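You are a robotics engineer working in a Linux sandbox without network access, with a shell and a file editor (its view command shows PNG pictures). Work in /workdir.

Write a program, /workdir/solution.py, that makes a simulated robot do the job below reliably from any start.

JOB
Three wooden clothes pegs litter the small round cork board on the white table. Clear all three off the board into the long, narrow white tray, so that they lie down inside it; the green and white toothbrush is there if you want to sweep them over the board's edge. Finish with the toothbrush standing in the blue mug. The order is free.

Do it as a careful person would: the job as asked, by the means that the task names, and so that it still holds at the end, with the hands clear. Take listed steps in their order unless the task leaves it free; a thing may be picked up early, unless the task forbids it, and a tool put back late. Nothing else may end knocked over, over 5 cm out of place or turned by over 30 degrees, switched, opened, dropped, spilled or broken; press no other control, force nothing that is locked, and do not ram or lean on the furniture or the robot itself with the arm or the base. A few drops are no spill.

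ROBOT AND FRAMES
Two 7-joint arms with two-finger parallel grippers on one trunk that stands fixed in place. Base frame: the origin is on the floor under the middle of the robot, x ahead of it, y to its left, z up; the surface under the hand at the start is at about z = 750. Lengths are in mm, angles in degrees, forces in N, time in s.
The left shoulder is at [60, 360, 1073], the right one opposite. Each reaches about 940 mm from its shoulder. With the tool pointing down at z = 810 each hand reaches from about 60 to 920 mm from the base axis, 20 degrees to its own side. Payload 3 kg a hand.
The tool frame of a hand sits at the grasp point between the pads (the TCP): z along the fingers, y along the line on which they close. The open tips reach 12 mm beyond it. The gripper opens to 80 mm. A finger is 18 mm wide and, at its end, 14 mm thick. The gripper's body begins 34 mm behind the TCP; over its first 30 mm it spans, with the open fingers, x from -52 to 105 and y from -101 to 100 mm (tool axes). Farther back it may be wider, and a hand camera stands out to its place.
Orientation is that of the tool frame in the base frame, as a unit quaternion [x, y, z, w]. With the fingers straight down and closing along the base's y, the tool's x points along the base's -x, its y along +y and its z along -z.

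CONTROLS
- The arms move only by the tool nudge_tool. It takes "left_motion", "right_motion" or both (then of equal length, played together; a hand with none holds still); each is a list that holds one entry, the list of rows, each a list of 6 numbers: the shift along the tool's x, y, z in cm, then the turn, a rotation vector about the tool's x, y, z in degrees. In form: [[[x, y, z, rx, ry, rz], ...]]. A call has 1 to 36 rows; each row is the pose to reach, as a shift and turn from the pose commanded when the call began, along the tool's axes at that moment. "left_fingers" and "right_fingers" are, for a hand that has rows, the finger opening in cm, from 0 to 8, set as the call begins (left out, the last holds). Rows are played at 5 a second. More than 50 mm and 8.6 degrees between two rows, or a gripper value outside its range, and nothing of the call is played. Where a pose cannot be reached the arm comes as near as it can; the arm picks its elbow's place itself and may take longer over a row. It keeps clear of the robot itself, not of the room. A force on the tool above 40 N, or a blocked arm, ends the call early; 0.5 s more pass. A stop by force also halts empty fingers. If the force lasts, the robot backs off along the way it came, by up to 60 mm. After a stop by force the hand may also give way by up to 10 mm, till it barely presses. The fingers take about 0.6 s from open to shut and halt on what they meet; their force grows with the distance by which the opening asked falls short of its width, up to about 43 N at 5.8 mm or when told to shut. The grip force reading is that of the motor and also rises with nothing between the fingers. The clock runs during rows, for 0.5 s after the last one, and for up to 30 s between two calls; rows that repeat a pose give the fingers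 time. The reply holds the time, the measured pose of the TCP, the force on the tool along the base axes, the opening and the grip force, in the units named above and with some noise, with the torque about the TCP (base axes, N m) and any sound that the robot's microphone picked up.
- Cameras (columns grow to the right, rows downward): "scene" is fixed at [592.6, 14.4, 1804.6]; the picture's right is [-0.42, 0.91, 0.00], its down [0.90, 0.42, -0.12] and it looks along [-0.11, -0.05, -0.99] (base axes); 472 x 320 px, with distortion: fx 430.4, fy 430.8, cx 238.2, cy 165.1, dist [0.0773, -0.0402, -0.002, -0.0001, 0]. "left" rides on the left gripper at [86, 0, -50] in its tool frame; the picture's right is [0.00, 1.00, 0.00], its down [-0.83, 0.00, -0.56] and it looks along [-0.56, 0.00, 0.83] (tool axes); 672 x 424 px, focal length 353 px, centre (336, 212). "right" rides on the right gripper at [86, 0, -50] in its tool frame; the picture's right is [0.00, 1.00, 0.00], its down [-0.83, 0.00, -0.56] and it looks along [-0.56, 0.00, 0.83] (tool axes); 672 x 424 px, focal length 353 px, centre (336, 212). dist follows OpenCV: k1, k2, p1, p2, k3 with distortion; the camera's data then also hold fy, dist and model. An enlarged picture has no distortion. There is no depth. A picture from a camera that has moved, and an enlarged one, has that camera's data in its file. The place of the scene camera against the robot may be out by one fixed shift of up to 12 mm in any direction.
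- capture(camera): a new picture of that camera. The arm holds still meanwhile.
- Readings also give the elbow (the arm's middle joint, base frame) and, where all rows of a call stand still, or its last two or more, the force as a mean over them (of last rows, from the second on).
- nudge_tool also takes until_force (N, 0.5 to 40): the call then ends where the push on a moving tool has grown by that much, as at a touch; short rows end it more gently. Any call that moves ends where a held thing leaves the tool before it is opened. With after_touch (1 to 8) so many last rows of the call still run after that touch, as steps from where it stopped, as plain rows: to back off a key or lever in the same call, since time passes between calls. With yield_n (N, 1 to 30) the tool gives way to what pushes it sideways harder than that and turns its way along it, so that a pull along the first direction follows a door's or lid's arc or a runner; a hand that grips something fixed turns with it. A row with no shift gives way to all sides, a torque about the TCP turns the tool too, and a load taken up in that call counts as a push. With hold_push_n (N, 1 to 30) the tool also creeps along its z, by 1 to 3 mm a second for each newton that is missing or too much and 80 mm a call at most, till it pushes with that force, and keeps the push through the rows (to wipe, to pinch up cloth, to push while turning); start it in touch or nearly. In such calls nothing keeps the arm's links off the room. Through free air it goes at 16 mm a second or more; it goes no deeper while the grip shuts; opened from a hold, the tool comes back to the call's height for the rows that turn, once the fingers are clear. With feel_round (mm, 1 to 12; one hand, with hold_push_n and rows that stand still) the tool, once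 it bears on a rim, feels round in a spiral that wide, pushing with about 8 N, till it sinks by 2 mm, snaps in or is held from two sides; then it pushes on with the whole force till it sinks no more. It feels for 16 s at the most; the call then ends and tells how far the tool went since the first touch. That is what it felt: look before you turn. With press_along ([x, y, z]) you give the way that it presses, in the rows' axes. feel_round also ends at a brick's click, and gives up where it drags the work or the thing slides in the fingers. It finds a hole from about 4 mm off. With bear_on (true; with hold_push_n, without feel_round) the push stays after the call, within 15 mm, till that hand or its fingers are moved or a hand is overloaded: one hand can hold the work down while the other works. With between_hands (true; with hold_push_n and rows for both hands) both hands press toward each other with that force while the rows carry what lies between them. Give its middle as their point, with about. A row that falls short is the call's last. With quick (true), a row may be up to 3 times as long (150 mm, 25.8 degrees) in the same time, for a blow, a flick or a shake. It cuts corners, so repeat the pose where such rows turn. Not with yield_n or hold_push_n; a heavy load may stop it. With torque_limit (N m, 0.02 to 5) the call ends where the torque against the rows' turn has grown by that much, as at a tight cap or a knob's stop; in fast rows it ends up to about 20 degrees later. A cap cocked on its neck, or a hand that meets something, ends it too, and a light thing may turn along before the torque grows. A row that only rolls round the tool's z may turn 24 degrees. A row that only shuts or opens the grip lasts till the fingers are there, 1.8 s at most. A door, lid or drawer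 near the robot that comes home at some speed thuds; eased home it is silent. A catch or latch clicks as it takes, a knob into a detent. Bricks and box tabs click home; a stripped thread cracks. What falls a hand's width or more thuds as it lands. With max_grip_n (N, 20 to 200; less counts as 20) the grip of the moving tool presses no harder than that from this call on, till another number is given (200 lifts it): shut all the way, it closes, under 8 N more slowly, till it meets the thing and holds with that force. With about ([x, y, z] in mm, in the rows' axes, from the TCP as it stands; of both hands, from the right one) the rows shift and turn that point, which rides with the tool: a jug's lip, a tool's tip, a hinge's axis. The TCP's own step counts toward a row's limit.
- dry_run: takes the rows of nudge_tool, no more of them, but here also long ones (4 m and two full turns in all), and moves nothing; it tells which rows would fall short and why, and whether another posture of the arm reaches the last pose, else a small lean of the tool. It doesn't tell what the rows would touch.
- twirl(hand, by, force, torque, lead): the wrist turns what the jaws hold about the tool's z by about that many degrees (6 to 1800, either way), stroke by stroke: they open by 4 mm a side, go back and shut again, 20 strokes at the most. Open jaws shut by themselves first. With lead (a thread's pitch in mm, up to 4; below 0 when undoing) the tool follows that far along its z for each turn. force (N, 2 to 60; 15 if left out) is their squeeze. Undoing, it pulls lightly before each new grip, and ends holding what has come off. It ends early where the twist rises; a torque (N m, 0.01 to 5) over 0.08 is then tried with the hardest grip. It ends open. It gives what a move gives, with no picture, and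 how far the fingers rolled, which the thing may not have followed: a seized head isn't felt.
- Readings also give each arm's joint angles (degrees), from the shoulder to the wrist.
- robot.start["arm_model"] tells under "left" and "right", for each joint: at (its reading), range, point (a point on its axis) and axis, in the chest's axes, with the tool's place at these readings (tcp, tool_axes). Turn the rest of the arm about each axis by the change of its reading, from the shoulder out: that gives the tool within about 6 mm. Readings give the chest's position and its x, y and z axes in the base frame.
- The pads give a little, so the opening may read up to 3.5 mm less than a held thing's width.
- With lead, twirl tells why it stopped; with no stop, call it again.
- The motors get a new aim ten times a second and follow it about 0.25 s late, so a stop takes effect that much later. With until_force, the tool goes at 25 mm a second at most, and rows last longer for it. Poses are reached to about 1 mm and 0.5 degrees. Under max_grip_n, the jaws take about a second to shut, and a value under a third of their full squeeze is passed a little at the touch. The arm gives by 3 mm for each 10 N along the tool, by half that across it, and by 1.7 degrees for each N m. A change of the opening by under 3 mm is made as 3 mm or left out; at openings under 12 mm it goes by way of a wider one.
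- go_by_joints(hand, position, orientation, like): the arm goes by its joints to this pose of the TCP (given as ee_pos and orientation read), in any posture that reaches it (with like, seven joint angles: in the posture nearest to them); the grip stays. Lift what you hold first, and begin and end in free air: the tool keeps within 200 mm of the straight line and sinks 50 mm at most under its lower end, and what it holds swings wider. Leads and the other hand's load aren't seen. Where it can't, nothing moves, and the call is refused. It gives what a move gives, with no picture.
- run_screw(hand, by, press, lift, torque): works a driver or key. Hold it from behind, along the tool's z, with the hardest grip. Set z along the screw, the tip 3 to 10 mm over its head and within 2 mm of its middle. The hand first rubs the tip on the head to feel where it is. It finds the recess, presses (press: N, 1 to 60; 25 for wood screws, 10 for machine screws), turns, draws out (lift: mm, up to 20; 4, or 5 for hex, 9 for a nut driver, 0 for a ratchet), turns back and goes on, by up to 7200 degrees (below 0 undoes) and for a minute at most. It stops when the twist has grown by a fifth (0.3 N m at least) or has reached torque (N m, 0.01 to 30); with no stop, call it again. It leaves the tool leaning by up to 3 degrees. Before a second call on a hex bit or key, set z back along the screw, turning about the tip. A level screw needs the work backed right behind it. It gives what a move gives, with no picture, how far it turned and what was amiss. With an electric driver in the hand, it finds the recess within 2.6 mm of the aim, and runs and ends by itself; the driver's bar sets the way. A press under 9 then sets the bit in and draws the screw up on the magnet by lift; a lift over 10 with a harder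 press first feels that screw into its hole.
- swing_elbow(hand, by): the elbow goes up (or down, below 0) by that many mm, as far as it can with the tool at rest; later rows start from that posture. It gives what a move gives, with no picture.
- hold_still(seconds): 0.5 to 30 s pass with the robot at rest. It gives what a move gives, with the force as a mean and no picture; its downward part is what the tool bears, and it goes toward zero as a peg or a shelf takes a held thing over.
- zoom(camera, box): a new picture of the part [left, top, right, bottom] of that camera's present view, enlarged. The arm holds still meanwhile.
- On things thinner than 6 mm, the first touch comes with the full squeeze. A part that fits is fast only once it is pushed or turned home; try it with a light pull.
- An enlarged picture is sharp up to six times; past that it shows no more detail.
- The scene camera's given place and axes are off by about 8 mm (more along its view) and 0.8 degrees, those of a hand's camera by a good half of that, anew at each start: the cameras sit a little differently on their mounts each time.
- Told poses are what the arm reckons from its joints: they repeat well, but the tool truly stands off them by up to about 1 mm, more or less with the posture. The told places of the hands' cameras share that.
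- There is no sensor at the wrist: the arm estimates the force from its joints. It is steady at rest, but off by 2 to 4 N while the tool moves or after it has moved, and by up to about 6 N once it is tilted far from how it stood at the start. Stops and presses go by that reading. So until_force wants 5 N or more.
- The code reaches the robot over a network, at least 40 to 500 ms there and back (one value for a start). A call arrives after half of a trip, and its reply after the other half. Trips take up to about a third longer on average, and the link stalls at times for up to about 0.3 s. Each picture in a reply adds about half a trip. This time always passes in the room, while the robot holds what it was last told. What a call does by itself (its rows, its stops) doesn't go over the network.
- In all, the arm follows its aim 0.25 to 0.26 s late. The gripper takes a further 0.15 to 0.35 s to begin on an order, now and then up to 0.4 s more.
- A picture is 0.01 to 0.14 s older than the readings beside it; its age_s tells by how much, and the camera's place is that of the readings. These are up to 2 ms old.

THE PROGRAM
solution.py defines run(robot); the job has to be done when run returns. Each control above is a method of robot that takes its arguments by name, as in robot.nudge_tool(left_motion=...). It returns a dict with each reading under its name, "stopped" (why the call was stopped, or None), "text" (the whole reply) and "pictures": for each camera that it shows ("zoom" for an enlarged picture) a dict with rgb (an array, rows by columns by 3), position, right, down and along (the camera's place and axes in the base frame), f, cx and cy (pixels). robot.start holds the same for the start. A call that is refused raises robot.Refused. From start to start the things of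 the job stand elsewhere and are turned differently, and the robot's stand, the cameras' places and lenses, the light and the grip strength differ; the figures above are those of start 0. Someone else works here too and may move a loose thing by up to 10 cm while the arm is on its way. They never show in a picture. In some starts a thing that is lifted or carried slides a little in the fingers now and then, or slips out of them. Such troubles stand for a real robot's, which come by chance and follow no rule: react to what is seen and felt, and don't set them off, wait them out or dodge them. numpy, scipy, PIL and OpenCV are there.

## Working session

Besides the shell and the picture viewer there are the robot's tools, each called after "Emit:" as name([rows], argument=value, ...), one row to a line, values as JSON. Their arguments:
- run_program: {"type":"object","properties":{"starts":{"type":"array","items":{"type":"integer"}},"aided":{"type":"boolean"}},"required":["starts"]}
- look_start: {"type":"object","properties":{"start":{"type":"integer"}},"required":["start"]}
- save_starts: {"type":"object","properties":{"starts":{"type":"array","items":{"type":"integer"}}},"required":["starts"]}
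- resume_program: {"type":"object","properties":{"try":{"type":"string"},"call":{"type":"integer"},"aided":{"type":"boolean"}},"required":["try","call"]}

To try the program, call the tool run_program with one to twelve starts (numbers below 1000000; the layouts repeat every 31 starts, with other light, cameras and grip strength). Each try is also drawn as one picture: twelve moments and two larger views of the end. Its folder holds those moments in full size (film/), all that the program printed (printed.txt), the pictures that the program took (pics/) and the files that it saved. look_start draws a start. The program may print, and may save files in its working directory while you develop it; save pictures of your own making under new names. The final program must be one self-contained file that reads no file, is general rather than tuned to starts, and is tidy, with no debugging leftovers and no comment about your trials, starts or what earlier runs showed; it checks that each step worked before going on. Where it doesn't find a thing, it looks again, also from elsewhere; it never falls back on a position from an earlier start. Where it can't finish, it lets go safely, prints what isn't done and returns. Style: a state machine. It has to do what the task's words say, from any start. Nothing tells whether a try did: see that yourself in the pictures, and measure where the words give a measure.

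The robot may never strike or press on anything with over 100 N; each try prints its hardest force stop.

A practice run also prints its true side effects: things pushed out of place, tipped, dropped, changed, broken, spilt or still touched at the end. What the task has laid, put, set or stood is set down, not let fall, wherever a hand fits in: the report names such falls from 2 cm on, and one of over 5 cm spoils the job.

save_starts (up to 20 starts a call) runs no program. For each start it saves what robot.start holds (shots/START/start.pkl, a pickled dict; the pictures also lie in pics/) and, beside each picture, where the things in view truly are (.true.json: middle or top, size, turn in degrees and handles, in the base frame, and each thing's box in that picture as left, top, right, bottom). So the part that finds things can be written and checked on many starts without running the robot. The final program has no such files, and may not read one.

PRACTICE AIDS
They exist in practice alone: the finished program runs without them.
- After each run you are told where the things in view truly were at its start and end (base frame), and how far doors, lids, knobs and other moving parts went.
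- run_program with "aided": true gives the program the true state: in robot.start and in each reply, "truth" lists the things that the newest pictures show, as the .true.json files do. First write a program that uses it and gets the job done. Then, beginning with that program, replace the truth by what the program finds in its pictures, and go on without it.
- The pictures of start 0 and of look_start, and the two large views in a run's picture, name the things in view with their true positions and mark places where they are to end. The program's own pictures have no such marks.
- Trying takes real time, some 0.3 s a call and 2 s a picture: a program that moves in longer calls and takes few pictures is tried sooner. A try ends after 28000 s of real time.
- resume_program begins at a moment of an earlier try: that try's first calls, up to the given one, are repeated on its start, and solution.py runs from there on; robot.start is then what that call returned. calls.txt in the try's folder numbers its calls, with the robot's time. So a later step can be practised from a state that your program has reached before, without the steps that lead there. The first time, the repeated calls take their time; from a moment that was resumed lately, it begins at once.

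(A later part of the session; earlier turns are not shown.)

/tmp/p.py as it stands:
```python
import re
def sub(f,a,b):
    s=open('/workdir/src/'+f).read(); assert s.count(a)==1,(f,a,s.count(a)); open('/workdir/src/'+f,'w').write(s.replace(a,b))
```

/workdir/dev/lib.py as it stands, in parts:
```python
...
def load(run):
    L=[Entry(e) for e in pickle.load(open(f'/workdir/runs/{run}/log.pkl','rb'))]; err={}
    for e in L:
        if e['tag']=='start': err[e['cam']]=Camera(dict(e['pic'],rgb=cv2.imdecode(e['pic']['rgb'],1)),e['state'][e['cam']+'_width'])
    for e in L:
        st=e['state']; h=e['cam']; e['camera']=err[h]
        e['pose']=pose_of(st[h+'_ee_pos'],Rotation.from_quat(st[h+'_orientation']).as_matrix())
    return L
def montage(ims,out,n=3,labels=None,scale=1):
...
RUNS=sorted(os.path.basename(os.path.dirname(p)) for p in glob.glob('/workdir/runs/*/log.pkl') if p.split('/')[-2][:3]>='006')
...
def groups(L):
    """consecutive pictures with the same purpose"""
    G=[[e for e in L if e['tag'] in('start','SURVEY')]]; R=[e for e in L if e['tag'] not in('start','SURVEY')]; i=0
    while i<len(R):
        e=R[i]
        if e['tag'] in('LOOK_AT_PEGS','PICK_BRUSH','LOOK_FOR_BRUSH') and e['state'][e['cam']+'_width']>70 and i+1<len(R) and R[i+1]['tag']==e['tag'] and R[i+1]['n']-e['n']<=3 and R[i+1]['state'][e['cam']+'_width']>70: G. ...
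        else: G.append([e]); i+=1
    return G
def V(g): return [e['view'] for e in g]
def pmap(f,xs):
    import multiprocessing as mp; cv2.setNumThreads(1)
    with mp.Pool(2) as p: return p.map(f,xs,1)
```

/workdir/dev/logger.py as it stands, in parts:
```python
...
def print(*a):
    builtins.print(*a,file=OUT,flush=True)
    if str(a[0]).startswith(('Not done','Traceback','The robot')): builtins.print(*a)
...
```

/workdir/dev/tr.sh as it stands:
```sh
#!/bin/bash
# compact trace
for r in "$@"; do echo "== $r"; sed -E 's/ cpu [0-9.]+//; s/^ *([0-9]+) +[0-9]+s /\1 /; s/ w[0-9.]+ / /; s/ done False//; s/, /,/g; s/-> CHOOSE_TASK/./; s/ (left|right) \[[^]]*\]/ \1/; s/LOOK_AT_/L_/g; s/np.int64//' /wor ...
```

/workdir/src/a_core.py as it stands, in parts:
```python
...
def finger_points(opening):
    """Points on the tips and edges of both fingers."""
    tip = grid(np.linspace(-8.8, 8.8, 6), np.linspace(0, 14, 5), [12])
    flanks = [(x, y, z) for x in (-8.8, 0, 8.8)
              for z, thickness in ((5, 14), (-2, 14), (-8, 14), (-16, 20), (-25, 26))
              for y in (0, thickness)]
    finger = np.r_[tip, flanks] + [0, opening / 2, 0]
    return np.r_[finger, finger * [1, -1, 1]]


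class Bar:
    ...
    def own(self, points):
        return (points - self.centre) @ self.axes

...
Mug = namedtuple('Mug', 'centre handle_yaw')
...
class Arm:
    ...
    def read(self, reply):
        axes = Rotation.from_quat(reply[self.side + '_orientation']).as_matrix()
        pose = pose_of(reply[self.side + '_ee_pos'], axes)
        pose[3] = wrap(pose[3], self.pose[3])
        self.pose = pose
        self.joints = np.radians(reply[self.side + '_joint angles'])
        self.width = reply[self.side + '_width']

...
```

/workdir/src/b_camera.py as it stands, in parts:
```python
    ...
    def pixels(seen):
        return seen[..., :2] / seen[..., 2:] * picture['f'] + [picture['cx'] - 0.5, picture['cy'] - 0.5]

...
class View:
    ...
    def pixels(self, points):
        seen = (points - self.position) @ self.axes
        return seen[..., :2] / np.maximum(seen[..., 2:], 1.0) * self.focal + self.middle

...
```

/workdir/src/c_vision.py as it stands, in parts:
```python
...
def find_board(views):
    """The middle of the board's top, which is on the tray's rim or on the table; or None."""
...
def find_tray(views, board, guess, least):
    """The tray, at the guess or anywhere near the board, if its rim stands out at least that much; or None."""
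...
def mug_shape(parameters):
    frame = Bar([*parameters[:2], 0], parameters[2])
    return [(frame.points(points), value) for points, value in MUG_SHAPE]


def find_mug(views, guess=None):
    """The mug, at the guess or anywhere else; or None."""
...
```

Emit:
run_program(starts=[45,46,47,48,49,50,51,52,53,54,55,56])

```text
start 45: the program ran to its end; ended at 223 s after 149 calls; force stops 0; side effects: none; picture: runs/014_start45/film.png
truly, at the start (base frame, mm): clothes peg middle [667.0, -24.0, 784.0], turned 92.0 degrees; drip tray middle [640.0, 61.0, 761.0], turned 93.0 degrees; clothes peg middle [611.0, -26.0, 784.0], turned 92.0 degrees; clothes peg middle [639.0, -25.0, 784.0], turned 92.0 degrees; old toothbrush middle [455.0, -310.0, 758.0], turned -112.0 degrees; mug middle [662.0, -219.0, 797.0], turned -143.0 degrees; spray bottle trigger middle [618.0, -358.0, 975.0], turned to -0.0 degrees (shut 0.0, open 20.0); blue cold water paddle middle [850.0, 348.0, 950.0], turned to -0.0 degrees (shut 0.0, open 20.0); spray bottle middle [653.0, -370.0, 885.0], turned -20.0 degrees; red hot water paddle middle [854.0, 451.0, 950.0], turned to -0.0 degrees (shut 0.0, open 20.0); dry dropping middle [711.0, 328.0, 752.0], turned -35.0 degrees; coaster middle [633.0, -28.0, 776.0], turned 91.0 degrees; measuring jug middle [657.0, -525.0, 822.0], turned -90.0 degrees; dispenser plug middle [770.0, -625.0, 930.0], turned 180.0 degrees; water dispenser middle [990.0, 397.0, 942.0], turned -92.0 degrees
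truly, at the end (base frame, mm): clothes peg middle [653.0, 98.0, 758.0], turned 101.0 degrees; drip tray middle [641.0, 63.0, 761.0], turned 92.0 degrees; clothes peg middle [622.0, 81.0, 758.0], turned 93.0 degrees; clothes peg middle [637.0, 85.0, 758.0], turned 95.0 degrees; old toothbrush middle [693.0, -219.0, 838.0], turned -31.0 degrees; mug middle [662.0, -219.0, 797.0], turned -143.0 degrees; spray bottle trigger middle [618.0, -358.0, 975.0], turned to -0.0 degrees (shut 0.0, open 20.0); spray bottle middle [653.0, -370.0, 885.0], turned -20.0 degrees; blue cold water paddle middle [850.0, 348.0, 950.0], turned to -0.0 degrees (shut 0.0, open 20.0); measuring jug middle [657.0, -525.0, 822.0], turned -90.0 degrees
truly, parts that move: spray bottle trigger turns from 0 (shut) to 20 (open) degrees: -0 at the start, -0 to -0 on the way, -0 at the end; blue cold water paddle turns from 0 (shut) to 20 (open) degrees: -0 at the start, -0 to -0 on the way, -0 at the end; red hot water paddle turns from 0 (shut) to 20 (open) degrees: -0 at the start, -0 to -0 on the way, -0 at the end

start 46: the program ran to its end; ended at 264 s after 161 calls; force stops 0; side effects: none; picture: runs/014_start46/film.png
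truly, at the start (base frame, mm): clothes peg middle [576.0, 294.0, 784.0], turned -91.0 degrees; drip tray middle [599.0, 207.0, 761.0], turned -90.0 degrees; clothes peg middle [632.0, 294.0, 784.0], turned -91.0 degrees; clothes peg middle [604.0, 294.0, 784.0], turned -91.0 degrees; old toothbrush middle [684.0, -28.0, 758.0], turned -14.0 degrees; mug middle [734.0, 96.0, 797.0], turned 19.0 degrees; spray bottle trigger middle [630.0, -199.0, 975.0], turned to -0.0 degrees (shut 0.0, open 20.0); spray bottle middle [665.0, -211.0, 885.0], turned -20.0 degrees; measuring jug middle [670.0, -367.0, 822.0], turned -90.0 degrees; coaster middle [610.0, 296.0, 776.0], turned -91.0 degrees; blue cold water paddle middle [900.0, 348.0, 950.0], turned to -0.0 degrees (shut 0.0, open 20.0); red hot water paddle middle [904.0, 450.0, 950.0], turned to -0.0 degrees (shut 0.0, open 20.0)
truly, at the end (base frame, mm): clothes peg middle [586.0, 192.0, 758.0], turned -90.0 degrees; drip tray middle [599.0, 207.0, 761.0], turned -90.0 degrees; clothes peg middle [617.0, 189.0, 758.0], turned -89.0 degrees; clothes peg middle [602.0, 186.0, 758.0], turned -88.0 degrees; old toothbrush middle [722.0, 71.0, 838.0], turned -70.0 degrees; mug middle [734.0, 96.0, 797.0], turned 19.0 degrees; spray bottle trigger middle [630.0, -199.0, 975.0], turned to -0.0 degrees (shut 0.0, open 20.0); spray bottle middle [665.0, -211.0, 885.0], turned -20.0 degrees; measuring jug middle [670.0, -367.0, 822.0], turned -90.0 degrees; coaster middle [610.0, 297.0, 776.0], turned -91.0 degrees
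truly, parts that move: spray bottle trigger turns from 0 (shut) to 20 (open) degrees: -0 at the start, -0 to -0 on the way, -0 at the end; blue cold water paddle turns from 0 (shut) to 20 (open) degrees: -0 at the start, -0 to -0 on the way, -0 at the end; red hot water paddle turns from 0 (shut) to 20 (open) degrees: -0 at the start, -0 to -0 on the way, -0 at the end

start 47: the program ran to its end; ended at 307 s after 149 calls; force stops 0; side effects: none; picture: runs/014_start47/film.png
truly, at the start (base frame, mm): clothes peg middle [714.0, 74.0, 784.0], turned 132.0 degrees; drip tray middle [638.0, 122.0, 761.0], turned 133.0 degrees; clothes peg middle [672.0, 36.0, 784.0], turned 132.0 degrees; clothes peg middle [693.0, 55.0, 784.0], turned 132.0 degrees; old toothbrush middle [338.0, -333.0, 758.0], turned -78.0 degrees; mug middle [655.0, -351.0, 797.0], turned -175.0 degrees; spray bottle trigger middle [478.0, -358.0, 975.0], turned to -0.0 degrees (shut 0.0, open 20.0); spray bottle middle [513.0, -370.0, 885.0], turned -20.0 degrees; measuring jug middle [517.0, -525.0, 822.0], turned -90.0 degrees; blue cold water paddle middle [850.0, 348.0, 950.0], turned to -0.0 degrees (shut 0.0, open 20.0); coaster middle [690.0, 50.0, 776.0], turned 132.0 degrees
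truly, at the end (base frame, mm): clothes peg middle [632.0, 147.0, 758.0], turned 137.0 degrees; drip tray middle [638.0, 122.0, 761.0], turned 133.0 degrees; clothes peg middle [612.0, 122.0, 758.0], turned 133.0 degrees; clothes peg middle [623.0, 133.0, 758.0], turned 133.0 degrees; old toothbrush middle [659.0, -334.0, 837.0], turned 134.0 degrees; mug middle [655.0, -351.0, 797.0], turned -175.0 degrees; spray bottle trigger middle [478.0, -358.0, 975.0], turned to -0.0 degrees (shut 0.0, open 20.0); spray bottle middle [513.0, -370.0, 885.0], turned -20.0 degrees; measuring jug middle [517.0, -525.0, 822.0], turned -90.0 degrees
truly, parts that move: spray bottle trigger turns from 0 (shut) to 20 (open) degrees: -0 at the start, -0 to -0 on the way, -0 at the end; blue cold water paddle turns from 0 (shut) to 20 (open) degrees: -0 at the start, -0 to -0 on the way, -0 at the end; red hot water paddle turns from 0 (shut) to 20 (open) degrees: -0 at the start, -0 to -0 on the way, -0 at the end

start 48: the program ran to its end; ended at 225 s after 127 calls; force stops 0; side effects: none; picture: runs/014_start48/film.png
truly, at the start (base frame, mm): clothes peg middle [578.0, -145.0, 784.0], turned 45.0 degrees; drip tray middle [623.0, -67.0, 761.0], turned 46.0 degrees; clothes peg middle [539.0, -105.0, 784.0], turned 45.0 degrees; clothes peg middle [559.0, -125.0, 784.0], turned 45.0 degrees; old toothbrush middle [372.0, -289.0, 758.0], turned -28.0 degrees; mug middle [701.0, 99.0, 797.0], turned 6.0 degrees; spray bottle trigger middle [580.0, -289.0, 975.0], turned to -0.0 degrees (shut 0.0, open 20.0); spray bottle middle [615.0, -301.0, 885.0], turned -20.0 degrees; blue cold water paddle middle [850.0, 348.0, 950.0], turned to -0.0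 degrees (shut 0.0, open 20.0); dry dropping middle [711.0, 328.0, 752.0], turned -35.0 degrees; measuring jug middle [620.0, -456.0, 822.0], turned -90.0 degrees; coaster middle [553.0, -122.0, 776.0], turned 44.0 degrees; red hot water paddle middle [854.0, 450.0, 950.0], turned to -0.0 degrees (shut 0.0, open 20.0)
truly, at the end (base frame, mm): clothes peg middle [650.0, -55.0, 758.0], turned 49.0 degrees; drip tray middle [623.0, -67.0, 761.0], turned 46.0 degrees; clothes peg middle [622.0, -39.0, 758.0], turned 45.0 degrees; clothes peg middle [636.0, -48.0, 758.0], turned 46.0 degrees; old toothbrush middle [683.0, 124.0, 848.0], turned 91.0 degrees; mug middle [701.0, 99.0, 797.0], turned 6.0 degrees; spray bottle trigger middle [580.0, -289.0, 975.0], turned to -0.0 degrees (shut 0.0, open 20.0); spray bottle middle [615.0, -301.0, 885.0], turned -20.0 degrees; measuring jug middle [620.0, -456.0, 822.0], turned -90.0 degrees
truly, parts that move: spray bottle trigger turns from 0 (shut) to 20 (open) degrees: -0 at the start, -0 to -0 on the way, -0 at the end; blue cold water paddle turns from 0 (shut) to 20 (open) degrees: -0 at the start, -0 to -0 on the way, -0 at the end; red hot water paddle turns from 0 (shut) to 20 (open) degrees: -0 at the start, -0 to -0 on the way, -0 at the end

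start 49: the program ran to its end; ended at 232 s after 141 calls; force stops 0; side effects: none; picture: runs/014_start49/film.png
truly, at the start (base frame, mm): clothes peg middle [471.0, 102.0, 784.0], turned -18.0 degrees; drip tray middle [561.0, 98.0, 761.0], turned -17.0 degrees; clothes peg middle [488.0, 156.0, 784.0], turned -18.0 degrees; clothes peg middle [480.0, 129.0, 784.0], turned -18.0 degrees; old toothbrush middle [532.0, -237.0, 758.0], turned -168.0 degrees; mug middle [708.0, -188.0, 797.0], turned -90.0 degrees; spray bottle trigger middle [608.0, -358.0, 975.0], turned to -0.0 degrees (shut 0.0, open 20.0); blue cold water paddle middle [800.0, 348.0, 950.0], turned to -0.0 degrees (shut 0.0, open 20.0); spray bottle middle [643.0, -370.0, 885.0], turned -20.0 degrees; coaster middle [479.0, 135.0, 776.0], turned -18.0 degrees; red hot water paddle middle [804.0, 450.0, 950.0], turned to -0.0 degrees (shut 0.0, open 20.0); dry dropping middle [661.0, 328.0, 752.0], turned -35.0 degrees; measuring jug middle [648.0, -525.0, 822.0], turned -90.0 degrees
truly, at the end (base frame, mm): clothes peg middle [574.0, 80.0, 758.0], turned -15.0 degrees; drip tray middle [562.0, 98.0, 761.0], turned -17.0 degrees; clothes peg middle [583.0, 111.0, 758.0], turned -16.0 degrees; clothes peg middle [575.0, 96.0, 758.0], turned -18.0 degrees; old toothbrush middle [708.0, -190.0, 837.0], turned -88.0 degrees; mug middle [708.0, -188.0, 797.0], turned -90.0 degrees; spray bottle trigger middle [608.0, -358.0, 975.0], turned to -0.0 degrees (shut 0.0, open 20.0); spray bottle middle [643.0, -370.0, 885.0], turned -20.0 degrees; measuring jug middle [648.0, -525.0, 822.0], turned -90.0 degrees; dispenser plug middle [720.0, -625.0, 930.0], turned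 180.0 degrees
truly, parts that move: spray bottle trigger turns from 0 (shut) to 20 (open) degrees: -0 at the start, -0 to -0 on the way, -0 at the end; blue cold water paddle turns from 0 (shut) to 20 (open) degrees: -0 at the start, -0 to -0 on the way, -0 at the end; red hot water paddle turns from 0 (shut) to 20 (open) degrees: -0 at the start, -0 to -0 on the way, -0 at the end

start 50: the program ran to its end; ended at 216 s after 141 calls; force stops 0; side effects: none; picture: runs/014_start50/film.png
truly, at the start (base frame, mm): clothes peg middle [652.0, 327.0, 784.0], turned -94.0 degrees; drip tray middle [670.0, 239.0, 761.0], turned -93.0 degrees; clothes peg middle [708.0, 323.0, 784.0], turned -94.0 degrees; clothes peg middle [680.0, 325.0, 784.0], turned -94.0 degrees; old toothbrush middle [590.0, 48.0, 758.0], turned -27.0 degrees; mug middle [730.0, 31.0, 797.0], turned -90.0 degrees; spray bottle trigger middle [630.0, -139.0, 975.0], turned to -0.0 degrees (shut 0.0, open 20.0); spray bottle middle [665.0, -151.0, 885.0], turned -20.0 degrees; coaster middle [686.0, 327.0, 776.0], turned -94.0 degrees; blue cold water paddle middle [900.0, 398.0, 950.0], turned to -0.0 degrees (shut 0.0, open 20.0); measuring jug middle [670.0, -306.0, 822.0], turned -90.0 degrees
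truly, at the end (base frame, mm): clothes peg middle [656.0, 225.0, 758.0], turned -92.0 degrees; drip tray middle [669.0, 238.0, 761.0], turned -93.0 degrees; clothes peg middle [686.0, 219.0, 758.0], turned -93.0 degrees; clothes peg middle [671.0, 212.0, 758.0], turned -91.0 degrees; old toothbrush middle [737.0, 30.0, 838.0], turned -71.0 degrees; mug middle [730.0, 31.0, 797.0], turned -90.0 degrees; spray bottle trigger middle [630.0, -139.0, 975.0], turned to -0.0 degrees (shut 0.0, open 20.0); measuring jug middle [670.0, -306.0, 822.0], turned -90.0 degrees; spray bottle middle [665.0, -151.0, 885.0], turned -20.0 degrees
truly, parts that move: spray bottle trigger turns from 0 (shut) to 20 (open) degrees: -0 at the start, -0 to -0 on the way, -0 at the end; blue cold water paddle turns from 0 (shut) to 20 (open) degrees: -0 at the start, -0 to -0 on the way, -0 at the end; red hot water paddle turns from 0 (shut) to 20 (open) degrees: -0 at the start, -0 to -0 on the way, -0 at the end

start 51: the program ran to its end; ended at 245 s after 147 calls; force stops 0; side effects: none; picture: runs/014_start51/film.png
truly, at the start (base frame, mm): clothes peg middle [587.0, 89.0, 784.0], turned 52.0 degrees; drip tray middle [621.0, 171.0, 761.0], turned 53.0 degrees; clothes peg middle [543.0, 123.0, 784.0], turned 52.0 degrees; clothes peg middle [565.0, 106.0, 784.0], turned 52.0 degrees; old toothbrush middle [420.0, 48.0, 758.0], turned 145.0 degrees; mug middle [691.0, -145.0, 797.0], turned -6.0 degrees; spray bottle trigger middle [630.0, -245.0, 975.0], turned to -0.0 degrees (shut 0.0, open 20.0); spray bottle middle [665.0, -257.0, 885.0], turned -20.0 degrees; measuring jug middle [670.0, -412.0, 822.0], turned -90.0 degrees; coaster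 middle [559.0, 108.0, 776.0], turned 52.0 degrees; blue cold water paddle middle [900.0, 348.0, 950.0], turned to -0.0 degrees (shut 0.0, open 20.0); red hot water paddle middle [904.0, 451.0, 950.0], turned to -0.0 degrees (shut 0.0, open 20.0)
truly, at the end (base frame, mm): clothes peg middle [641.0, 175.0, 758.0], turned 56.0 degrees; drip tray middle [621.0, 172.0, 761.0], turned 53.0 degrees; clothes peg middle [618.0, 197.0, 758.0], turned 54.0 degrees; clothes peg middle [632.0, 187.0, 758.0], turned 54.0 degrees; old toothbrush middle [675.0, -163.0, 837.0], turned -85.0 degrees; mug middle [691.0, -145.0, 797.0], turned -6.0 degrees; spray bottle trigger middle [630.0, -245.0, 975.0], turned to -0.0 degrees (shut 0.0, open 20.0); spray bottle middle [665.0, -257.0, 885.0], turned -20.0 degrees; measuring jug middle [670.0, -412.0, 822.0], turned -90.0 degrees
truly, parts that move: spray bottle trigger turns from 0 (shut) to 20 (open) degrees: -0 at the start, -0 to -0 on the way, -0 at the end; blue cold water paddle turns from 0 (shut) to 20 (open) degrees: -0 at the start, -0 to -0 on the way, -0 at the end; red hot water paddle turns from 0 (shut) to 20 (open) degrees: -0 at the start, -0 to -0 on the way, -0 at the end

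start 52: the program ran to its end; ended at 207 s after 120 calls; force stops 0; side effects: none; picture: runs/014_start52/film.png
truly, at the start (base frame, mm): clothes peg middle [668.0, 150.0, 784.0], turned 162.0 degrees; drip tray middle [578.0, 155.0, 761.0], turned 163.0 degrees; clothes peg middle [650.0, 97.0, 784.0], turned 162.0 degrees; clothes peg middle [659.0, 124.0, 784.0], turned 162.0 degrees; old toothbrush middle [409.0, -174.0, 758.0], turned 110.0 degrees; mug middle [689.0, -46.0, 797.0], turned 103.0 degrees; spray bottle middle [537.0, -370.0, 885.0], turned -20.0 degrees; blue cold water paddle middle [850.0, 348.0, 950.0], turned to -0.0 degrees (shut 0.0, open 20.0); red hot water paddle middle [854.0, 450.0, 950.0], turned to -0.0 degrees (shut 0.0, open 20.0); coaster middle [659.0, 118.0, 776.0], turned 161.0 degrees; measuring jug middle [542.0, -525.0, 822.0], turned -90.0 degrees
truly, at the end (base frame, mm): clothes peg middle [573.0, 173.0, 758.0], turned 165.0 degrees; drip tray middle [578.0, 155.0, 761.0], turned 163.0 degrees; clothes peg middle [556.0, 143.0, 758.0], turned 163.0 degrees; clothes peg middle [559.0, 159.0, 758.0], turned 162.0 degrees; old toothbrush middle [698.0, -44.0, 837.0], turned 76.0 degrees; mug middle [689.0, -46.0, 797.0], turned 103.0 degrees; spray bottle trigger middle [502.0, -358.0, 975.0], turned to -0.0 degrees (shut 0.0, open 20.0); spray bottle middle [537.0, -370.0, 885.0], turned -20.0 degrees; measuring jug middle [542.0, -525.0, 822.0], turned -90.0 degrees; blue cold water paddle middle [850.0, 348.0, 950.0], turned to -0.0 degrees (shut 0.0, open 20.0)
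truly, parts that move: blue cold water paddle turns from 0 (shut) to 20 (open) degrees: -0 at the start, -0 to -0 on the way, -0 at the end; red hot water paddle turns from 0 (shut) to 20 (open) degrees: -0 at the start, -0 to -0 on the way, -0 at the end; spray bottle trigger turns from 0 (shut) to 20 (open) degrees: -0 at the start, -0 to -0 on the way, -0 at the end

start 53: the program ran to its end; ended at 200 s after 136 calls; force stops 0; side effects: none; picture: runs/014_start53/film.png
truly, at the start (base frame, mm): clothes peg middle [434.0, 186.0, 784.0], turned -91.0 degrees; drip tray middle [457.0, 100.0, 761.0], turned -90.0 degrees; clothes peg middle [490.0, 186.0, 784.0], turned -91.0 degrees; clothes peg middle [462.0, 186.0, 784.0], turned -91.0 degrees; old toothbrush middle [420.0, -110.0, 758.0], turned 56.0 degrees; mug middle [624.0, 40.0, 797.0], turned -104.0 degrees; spray bottle trigger middle [489.0, -308.0, 975.0], turned to -0.0 degrees (shut 0.0, open 20.0); spray bottle middle [524.0, -320.0, 885.0], turned -20.0 degrees; coaster middle [468.0, 188.0, 776.0], turned -91.0 degrees; measuring jug middle [528.0, -475.0, 822.0], turned -90.0 degrees
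truly, at the end (base frame, mm): clothes peg middle [444.0, 78.0, 758.0], turned -86.0 degrees; drip tray middle [457.0, 99.0, 761.0], turned -90.0 degrees; clothes peg middle [475.0, 83.0, 758.0], turned -90.0 degrees; clothes peg middle [459.0, 82.0, 758.0], turned -90.0 degrees; old toothbrush middle [630.0, 38.0, 838.0], turned -88.0 degrees; mug middle [624.0, 40.0, 797.0], turned -104.0 degrees; spray bottle trigger middle [489.0, -308.0, 975.0], turned to -0.0 degrees (shut 0.0, open 20.0); spray bottle middle [524.0, -320.0, 885.0], turned -20.0 degrees; measuring jug middle [528.0, -475.0, 822.0], turned -90.0 degrees; coaster middle [468.0, 191.0, 776.0], turned -90.0 degrees
truly, parts that move: spray bottle trigger turns from 0 (shut) to 20 (open) degrees: -0 at the start, -0 to -0 on the way, -0 at the end; blue cold water paddle turns from 0 (shut) to 20 (open) degrees: -0 at the start, -0 to -0 on the way, -0 at the end

start 54: the program ran to its end; ended at 194 s after 121 calls; force stops 0; side effects: none; picture: runs/014_start54/film.png
truly, at the start (base frame, mm): clothes peg middle [476.0, 304.0, 784.0], turned -91.0 degrees; drip tray middle [499.0, 218.0, 761.0], turned -90.0 degrees; clothes peg middle [532.0, 304.0, 784.0], turned -91.0 degrees; clothes peg middle [504.0, 304.0, 784.0], turned -91.0 degrees; old toothbrush middle [294.0, 129.0, 758.0], turned -60.0 degrees; mug middle [614.0, 130.0, 797.0], turned 70.0 degrees; spray bottle middle [565.0, -202.0, 885.0], turned -20.0 degrees; coaster middle [510.0, 306.0, 776.0], turned -91.0 degrees; blue cold water paddle middle [800.0, 348.0, 950.0], turned to -0.0 degrees (shut 0.0, open 20.0); dry dropping middle [661.0, 328.0, 752.0], turned -35.0 degrees
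truly, at the end (base frame, mm): clothes peg middle [484.0, 195.0, 758.0], turned -86.0 degrees; drip tray middle [498.0, 217.0, 761.0], turned -90.0 degrees; clothes peg middle [517.0, 199.0, 758.0], turned -89.0 degrees; clothes peg middle [502.0, 204.0, 758.0], turned -89.0 degrees; old toothbrush middle [614.0, 94.0, 838.0], turned -73.0 degrees; mug middle [614.0, 130.0, 797.0], turned 70.0 degrees; spray bottle trigger middle [530.0, -190.0, 975.0], turned to -0.0 degrees (shut 0.0, open 20.0); spray bottle middle [565.0, -202.0, 885.0], turned -20.0 degrees; measuring jug middle [570.0, -357.0, 822.0], turned -90.0 degrees; coaster middle [507.0, 315.0, 776.0], turned -90.0 degrees; dispenser plug middle [720.0, -625.0, 930.0], turned 180.0 degrees
truly, parts that move: blue cold water paddle turns from 0 (shut) to 20 (open) degrees: -0 at the start, -0 to -0 on the way, -0 at the end; red hot water paddle turns from 0 (shut) to 20 (open) degrees: -0 at the start, -0 to -0 on the way, -0 at the end; spray bottle trigger turns from 0 (shut) to 20 (open) degrees: -0 at the start, -0 to -0 on the way, -0 at the end

start 55: the program ran to its end; ended at 213 s after 142 calls; force stops 0; side effects: none; picture: runs/014_start55/film.png
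truly, at the start (base frame, mm): clothes peg middle [568.0, 128.0, 784.0], turned -3.0 degrees; drip tray middle [655.0, 146.0, 761.0], turned -2.0 degrees; clothes peg middle [571.0, 184.0, 784.0], turned -3.0 degrees; clothes peg middle [569.0, 156.0, 784.0], turned -3.0 degrees; old toothbrush middle [406.0, -4.0, 758.0], turned -111.0 degrees; mug middle [708.0, 39.0, 797.0], turned 178.0 degrees; spray bottle trigger middle [630.0, -260.0, 975.0], turned to -0.0 degrees (shut 0.0, open 20.0); spray bottle middle [665.0, -272.0, 885.0], turned -20.0 degrees; coaster middle [567.0, 162.0, 776.0], turned -3.0 degrees; red hot water paddle middle [904.0, 400.0, 950.0], turned to -0.0 degrees (shut 0.0, open 20.0); blue cold water paddle middle [900.0, 298.0, 950.0], turned to -0.0 degrees (shut 0.0, open 20.0); measuring jug middle [670.0, -427.0, 822.0], turned -90.0 degrees
truly, at the end (base frame, mm): clothes peg middle [665.0, 132.0, 758.0], turned -2.0 degrees; drip tray middle [655.0, 146.0, 761.0], turned -2.0 degrees; clothes peg middle [674.0, 162.0, 758.0], turned -2.0 degrees; clothes peg middle [670.0, 147.0, 758.0], turned -4.0 degrees; old toothbrush middle [729.0, 19.0, 838.0], turned -74.0 degrees; mug middle [708.0, 39.0, 797.0], turned 178.0 degrees; spray bottle trigger middle [630.0, -260.0, 975.0], turned to -0.0 degrees (shut 0.0, open 20.0); spray bottle middle [665.0, -272.0, 885.0], turned -20.0 degrees; measuring jug middle [670.0, -427.0, 822.0], turned -90.0 degrees; coaster middle [560.0, 162.0, 776.0], turned -1.0 degrees
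truly, parts that move: spray bottle trigger turns from 0 (shut) to 20 (open) degrees: -0 at the start, -0 to -0 on the way, -0 at the end; red hot water paddle turns from 0 (shut) to 20 (open) degrees: -0 at the start, -0 to -0 on the way, -0 at the end; blue cold water paddle turns from 0 (shut) to 20 (open) degrees: -0 at the start, -0 to -0 on the way, -0 at the end

start 56: the program ran to its end; ended at 245 s after 138 calls; force stops 0; side effects: none; picture: runs/014_start56/film.png
truly, at the start (base frame, mm): clothes peg middle [574.0, 159.0, 784.0], turned 68.0 degrees; drip tray middle [585.0, 248.0, 761.0], turned 69.0 degrees; clothes peg middle [522.0, 180.0, 784.0], turned 68.0 degrees; clothes peg middle [548.0, 169.0, 784.0], turned 68.0 degrees; old toothbrush middle [512.0, -65.0, 758.0], turned -109.0 degrees; mug middle [621.0, -181.0, 797.0], turned -102.0 degrees; spray bottle trigger middle [644.0, -308.0, 975.0], turned to -0.0 degrees (shut 0.0, open 20.0); spray bottle middle [679.0, -320.0, 885.0], turned -20.0 degrees; blue cold water paddle middle [850.0, 398.0, 950.0], turned to -0.0 degrees (shut 0.0, open 20.0); red hot water paddle middle [854.0, 500.0, 950.0], turned to -0.0 degrees (shut 0.0, open 20.0); measuring jug middle [683.0, -475.0, 822.0], turned -90.0 degrees; coaster middle [542.0, 169.0, 776.0], turned 68.0 degrees
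truly, at the end (base frame, mm): clothes peg middle [610.0, 279.0, 758.0], turned 77.0 degrees; drip tray middle [585.0, 248.0, 761.0], turned 69.0 degrees; clothes peg middle [573.0, 271.0, 758.0], turned 69.0 degrees; clothes peg middle [590.0, 269.0, 758.0], turned 72.0 degrees; old toothbrush middle [620.0, -183.0, 837.0], turned -103.0 degrees; mug middle [621.0, -181.0, 797.0], turned -102.0 degrees; spray bottle trigger middle [644.0, -308.0, 975.0], turned to -0.0 degrees (shut 0.0, open 20.0); spray bottle middle [679.0, -320.0, 885.0], turned -20.0 degrees; measuring jug middle [683.0, -475.0, 822.0], turned -90.0 degrees; coaster middle [541.0, 167.0, 776.0], turned 68.0 degrees; dispenser plug middle [770.0, -575.0, 930.0], turned 180.0 degrees
truly, parts that move: spray bottle trigger turns from 0 (shut) to 20 (open) degrees: -0 at the start, -0 to -0 on the way, -0 at the end; blue cold water paddle turns from 0 (shut) to 20 (open) degrees: -0 at the start, -0 to -0 on the way, -0 at the end; red hot water paddle turns from 0 (shut) to 20 (open) degrees: -0 at the start, -0 to -0 on the way, -0 at the end
```

```bash
cd /workdir && grep -H "!!\|LAY_BRUSH ->\|PICK_PEG -> CH\|PICK_BRUSH -> CH\|SURVEY -> SURVEY\|-> LAY" runs/014_*/trace.txt | sed -E 's/runs\/014_//; s/\/trace.txt//' | cut -c1-170; cd dev; cat > t_bm.py <<'E'
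from lib import *
def f(run):
    L=load(run); out=run; G=[g for g in groups(L) if g[0]['tag']=='LOOK_AT_PEGS' and len(g)>1][:4]; prev=None; t0=None
    for g in G:
        b=find_board(V(g)); prev=find_tray(V(g),b,prev,0.3); t0=t0 or prev
        out+=f' | b{t0.own(b)[:2]} t{t0.own(prev.centre)[:2]}'
        for e in g: e.pop('view')
    return out
print('\n'.join(pmap(f,[r for r in RUNS if r[:3] in('011','014')])))
E
python t_bm.py; N=6 ./tr.sh 014_start54 014_start55
```

```text
start45:  !! call 99 LOOK_AT_MUG stopped in row 16 (right hand): the held thing left the tool; the commanded pose is now the measured one [446.5, -330.8, 1000.6] [0.2, -0
start45:  !! call 99 ['heard: thud']
start46: 91   135s PICK_BRUSH -> CHOOSE_TASK right [623, -13, 824, 166, 0, 0] w38.1 cpu 0.1 
start46:110   172s PICK_BRUSH -> LAY_BRUSH right [607, -26, 789, -13, 0, 0] w12.1 cpu 0.1 
start46:119   190s LAY_BRUSH -> CHOOSE_TASK right [446, -40, 809, 0, 0, 0] w40.0 cpu 0.2 brush [456, -40, 755, 0, 0] done False
start47: 98   194s PICK_BRUSH -> LAY_BRUSH right [336, -319, 791, 78, 40, 0] w11.8 cpu 0.1 
start47:107   215s LAY_BRUSH -> CHOOSE_TASK right [429, 1, 814, 180, 40, 0] w39.6 cpu 0.2 brush [440, 1, 757, 0, 0] done False
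start49: 92   140s PICK_BRUSH -> CHOOSE_TASK left [509, -241, 825, -168, 28, 0] w38.4 cpu 0.3 
start50: 91   131s PICK_BRUSH -> LAY_BRUSH left [580, 54, 788, -27, 0, 0] w12.1 cpu 0.1 
start50:100   147s LAY_BRUSH -> CHOOSE_TASK left [448, 40, 809, 0, 0, 0] w40.1 cpu 0.2 brush [458, 39, 755, 0, 0] done False
start51:103   162s CARRY_BRUSH -> LAY_BRUSH right [638, -55, 1002, 225, 0, 1] w8.0 cpu 0.3 mug [673, -143, -5] held [17, 0, 20, -26]
start51:103   162s LAY_BRUSH -> CHOOSE_TASK right [481, -80, 812, 0, 26, 0] w39.9 cpu 0.2 brush [458, -80, 755, 0, 0] done False
start53: 90   121s PICK_BRUSH -> CHOOSE_TASK left [433, -88, 826, 56, 28, 0] w38.4 cpu 0.1 
start55: 90   133s PICK_BRUSH -> CHOOSE_TASK left [398, -26, 812, -111, 28, 0] w38.0 cpu 0.1 
start56: 92   156s PICK_BRUSH -> CHOOSE_TASK right [516, -57, 823, 71, 0, 0] w38.2 cpu 0.1 
011_start20 | b[-88.5  12. ] t[0. 0.] | b[-89.6  12.2] t[-0.2 -0. ] | b[-90.7  12.2] t[0.4 0. ] | b[-90.3  12.3] t[-0.3  0.4]
011_start21 | b[-88.7  13.3] t[0. 0.] | b[-91.3  13. ] t[-0.3  0.3] | b[-91.5  13.4] t[-0.2  0.2] | b[-91.3  13.5] t[-0.3  0.5]
011_start22 | b[-87.4  13.7] t[0. 0.] | b[-87.5  13.7] t[0.4 1.2] | b[-90.5  13.3] t[0.3 0.8] | b[-90.9  13.4] t[1.1 0.7]
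011_start23 | b[-88.5  12.4] t[0. 0.] | b[-93.3  11.9] t[ 0.1 -0.2] | b[-93.6  11.9] t[ 0.1 -0. ] | b[-97.1  12.5] t[-0.1 -0.4]
011_start24 | b[-87.4  12.3] t[0. 0.] | b[-90.3  12.5] t[0.4 0. ] | b[-90.9  12.2] t[-0.3  0.3] | b[-90.3  12.5] t[-0.4 -0.5]
011_start25 | b[-88.7  12.5] t[0. 0.] | b[-88.7  12.5] t[-0.2  0.2] | b[-88.6  12.5] t[0.1 0. ] | b[-88.6  12.4] t[-0.1 -0.3]
011_start27 | b[-88.2  11.7] t[0. 0.] | b[-91.3  11.5] t[-0.2 -0.2] | b[-91.5  11.9] t[ 0.3 -0.1] | b[-91.7  11.9] t[ 0.1 -0.4]
011_start29 | b[-88.7  12.9] t[0. 0.] | b[-90.3  13.1] t[0.  0.2] | b[-90.1  13.1] t[-0.1  0.2] | b[-90.   13.2] t[0.5 0.3]
011_start32 | b[-88.4  12.7] t[0. 0.] | b[-89.6  12.8] t[ 0.4 -0.2] | b[-89.6  12.7] t[ 0.2 -0.3] | b[-89.6  12.7] t[-0.1  0.3]
011_start34 | b[-88.9  13.5] t[0. 0.] | b[-90.8  13.5] t[1.5 0.4] | b[-94.7  13.7] t[-1.1  1.1] | b[-94.7  14.9] t[-2.3  1.2]
011_start43 | b[-87.6  12.1] t[0. 0.] | b[-89.6  12.2] t[ 0.6 -0. ] | b[-89.5  12.1] t[ 1.1 -0. ] | b[-89.   12.1] t[ 1.2 -0.5]
011_start61 | b[-88.1  10.7] t[0. 0.] | b[-88.5  12.6] t[-0.5  2.5] | b[-88.4  13.5] t[-0.8  3.3] | b[-88.4  13.5] t[-0.6  3. ]
014_start45 | b[-89.3  11.3] t[0. 0.] | b[-90.   11.4] t[ 0.6 -0.1] | b[-90.1  11.3] t[ 1.6 -0.3] | b[-90.3  11.2] t[ 0.9 -0.9]
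014_start46 | b[-88.7  12.9] t[0. 0.] | b[-89.3  12.8] t[-0.2  0.4] | b[-89.5  13.1] t[0.3 0.6] | b[-89.6  13.3] t[-0.2 -0.7]
014_start47 | b[-88.   11.3] t[0. 0.] | b[-90.6  11.4] t[-0.3 -0. ] | b[-90.6  11.2] t[-0.  -0.1] | b[-90.9  11.5] t[0.1 0. ]
014_start48 | b[-88.8  11.5] t[0. 0.] | b[-90.2  11.4] t[-0.   0.2] | b[-89.8  11.2] t[0.2 0.1] | b[-89.5  11.3] t[ 0.7 -0.3]
014_start49 | b[-88.3  13.3] t[0. 0.] | b[-92.2  12.9] t[-0.1 -0.2] | b[-96.5  12.9] t[-0.3 -0.4] | b[-96.2  12.8] t[ 0.7 -0.6]
014_start50 | b[-88.5  13.4] t[0. 0.] | b[-90.2  13.2] t[0.2 0.5] | b[-90.4  13.2] t[0.  0.2] | b[-90.6  13.2] t[0.3 0.1]
014_start51 | b[-87.9  12.6] t[0. 0.] | b[-89.4  12.3] t[0.1 0.2] | b[-89.1  12.2] t[-0.1  0.5] | b[-89.   12.4] t[0.1 0.8]
014_start52 | b[-89.1  12.1] t[0. 0.] | b[-90.6  11.9] t[1.1 0.1] | b[-90.8  12.1] t[0.8 0.1] | b[-90.8  12.2] t[0.5 0.1]
014_start53 | b[-88.2  13.1] t[0. 0.] | b[-90.6  12.8] t[-0.1  0.2] | b[-90.5  13. ] t[ 0.2 -0.5] | b[-90.7  13.1] t[0.  0.5]
014_start54 | b[-88.8  12.4] t[0. 0.] | b[-92.7  10.1] t[-0.1 -0.4] | b[-97.4   9.8] t[0.1 0.3] | b[-97.2   9.9] t[ 0.1 -0.8]
014_start55 | b[-88.9  13. ] t[0. 0.] | b[-92.7  12.7] t[-0.1 -0.1] | b[-96.5  12.4] t[-0.4 -0.3] | b[-96.5  12.6] t[-0.5 -0.3]
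014_start56 | b[-88.5  12.1] t[0. 0.] | b[-90.3  12.1] t[0.1 0.2] | b[-90.5  11.8] t[ 0.1 -0.5] | b[-90.5  12.1] t[ 0.3 -0.2]
== 014_start54
20 L_PEGS -> PICK_PEG left tray [500,218,270] 0[-87,-22,784,-1,0] 0[-86,6,784,-1,0] 0[-86,34,784,-1,0] (90,0,0,0) fall 0
40 L_PEGS -> PICK_PEG left tray [500,218,271] 0[17,20,758,-1,0] 0[-89,-22,784,-1,0] 0[-89,6,784,-1,0] (90,0,0,0) fall 0
59 L_PEGS -> PICK_PEG left tray [500,218,271] 0[13,3,758,1,0] 0[17,19,758,1,0] 0[-92,-24,784,0,0] (90,0,0,0) fall 0
80 L_PEGS . left tray [499,217,270] 0[17,20,758,1,0] 0[13,4,758,1,0] 0[21,-13,758,4,0]
86 L_BRUSH -> CHOOSE_GRASP left brush [296,128,754,-60,0]
92 CHOOSE_GRASP -> PICK_BRUSH left plan_brush ([309,108,766,-60,28,0],[24,0,11],38,[0,0])
== 014_start55
20 L_PEGS -> PICK_PEG left tray [655,147,-2] 0[-86,-22,784,-1,0] 0[-86,6,784,-1,0] 0[-85,34,784,-1,0] (90,0,0,0) fall 0
40 L_PEGS -> PICK_PEG left tray [656,146,358] 0[18,17,758,0,0] 0[-90,-21,784,0,0] 0[-89,7,784,-1,0] (90,0,0,0) fall 0
59 L_PEGS -> PICK_PEG left tray [656,146,358] 0[15,2,758,-2,0] 0[18,17,758,0,0] 0[-92,-21,784,1,0] (90,0,0,0) fall 9
78 L_PEGS . left tray [655,146,358] 0[15,2,758,-2,0] 0[18,17,758,0,0] 0[10,-13,758,0,0]
84 L_BRUSH -> CHOOSE_GRASP left brush [406,-3,754,-111,0]
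90 CHOOSE_GRASP -> PICK_BRUSH left plan_brush ([397,-26,766,-111,28,0],[24,0,11],38,[0,0])
```

```bash
cd /workdir/dev; python - <<'E'
exec(open('/tmp/p.py').read())
sub('a_core.py','((5, 14), (-2, 14), (-8, 14), (-16, 20), (-25, 26))','((5, 14), (-2, 14), (-7, 14), (-11, 19), (-17, 21), (-25, 26))')
E
sed -n '1p;12,40p' ../runs/014_start51/trace.txt | cut -c1-230; cat > m36.py <<'E'
from lib import *
ims=[];lab=[]
L=load('014_start51')
for e in L:
    if e['tag'] in('LOOK_AT_MUG','CARRY_BRUSH','STAND_BRUSH'):
        im=(e['view'].rgb*1.2).clip(0,255).astype(np.uint8); m=find_mug([e['view']],Mug(np.array([691.,-145,0]),-6)); print(m)
        for mm,c in((m,(255,0,0)),(Mug(np.array([691.,-145,0]),-6),(0,255,0))):
            if mm:
                for p,_ in mug_shape([*mm.centre[:2],mm.handle_yaw]): cv2.polylines(im,[cv2.convexHull(e['view'].pixels(p).astype(np.int32))],True,c)
        ims.append(im); lab.append(f"{e['n']} {e['tag']}")
montage(ims[:4],'m.png',2,lab,1)
E
python m36.py
```

```text
  0     0s SURVEY -> CHOOSE_TASK right [480, -420, 1169, 0, -10, 0] w80.0 cpu 2.3 by [[600, -1132], [664, -259], [669, -398], [1037, 400], [887, 400]] front 348.0 mug [671, -143, -6] tray [619, 173, 53] brush [418, 49, 754, 145, 0
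 84   128s LOOK_AT_BRUSH -> CHOOSE_GRASP right [399, 80, 949, 47, 5, 0] w80.0 cpu 0.6 brush [420, 48, 754, 145, 0] done False
 91   140s CHOOSE_GRASP -> PICK_BRUSH right [399, 80, 949, 47, 5, 0] w80.0 cpu 0.6 plan_brush ([400, 61, 766, 145, 28, 0], [24, 0, 11], 38, [0, 0])
 91   140s PICK_BRUSH -> LOOK_AT_MUG right [400, 62, 791, 145, 28, 0] w8.0 cpu 0.1 
100   156s LOOK_AT_MUG -> CARRY_BRUSH right [638, -55, 1002, 225, 0, 1] w8.0 cpu 0.9 mug [673, -143, -5] held [17, 0, 20, -26]
103   162s CARRY_BRUSH -> LAY_BRUSH right [638, -55, 1002, 225, 0, 1] w8.0 cpu 0.3 mug [673, -143, -5] held [17, 0, 20, -26]
103   162s LAY_BRUSH -> CHOOSE_TASK right [481, -80, 812, 0, 26, 0] w39.9 cpu 0.2 brush [458, -80, 755, 0, 0] done False
110   180s LOOK_AT_BRUSH -> CHOOSE_GRASP right [474, 5, 946, 36, 25, 0] w80.0 cpu 0.7 brush [457, -80, 754, 0, 0] done False
116   186s CHOOSE_GRASP -> PICK_BRUSH left [479, 339, 1181, 0, 0, 0] w80.0 cpu 0.4 plan_brush ([482, -80, 766, 0, 28, 0], [24, 0, 11], 38, [0, 0])
117   189s PICK_BRUSH -> LOOK_AT_MUG left [482, -78, 790, 0, 28, 0] w8.2 cpu 0.1 
126   204s LOOK_AT_MUG -> CARRY_BRUSH left [587, -102, 1002, -90, 0, 0] w8.2 cpu 0.8 mug [672, -141, -5] held [17, -1, 21, -26]
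129   210s CARRY_BRUSH -> STAND_BRUSH left [672, -166, 981, -91, -45, 1] w8.2 cpu 0.5 mug [672, -141, -5] held [17, -1, 21, -25]
132   214s STAND_BRUSH -> CHECK_MUG left [671, -118, 923, -90, -44, 0] w26.2 cpu 0.1 
139   229s CHECK_MUG -> CHOOSE_TASK right [638, -101, 1105, 20, 5, 0] w80.0 cpu 1.0 brush [670, -160, 837, -103, 67] done True
146   241s FINISH -> None right [481, -339, 1180, 0, 0, 0] w80.0 cpu 0.0 
Mug(centre=array([ 672.7, -142.6,    0. ]), handle_yaw=np.float64(-5.1633599254073435))
Mug(centre=array([ 672. , -140.6,    0. ]), handle_yaw=np.float64(-5.394530368231667))
None
Mug(centre=array([ 675.5, -137.4,    0. ]), handle_yaw=np.float64(50.175021957779975))
```

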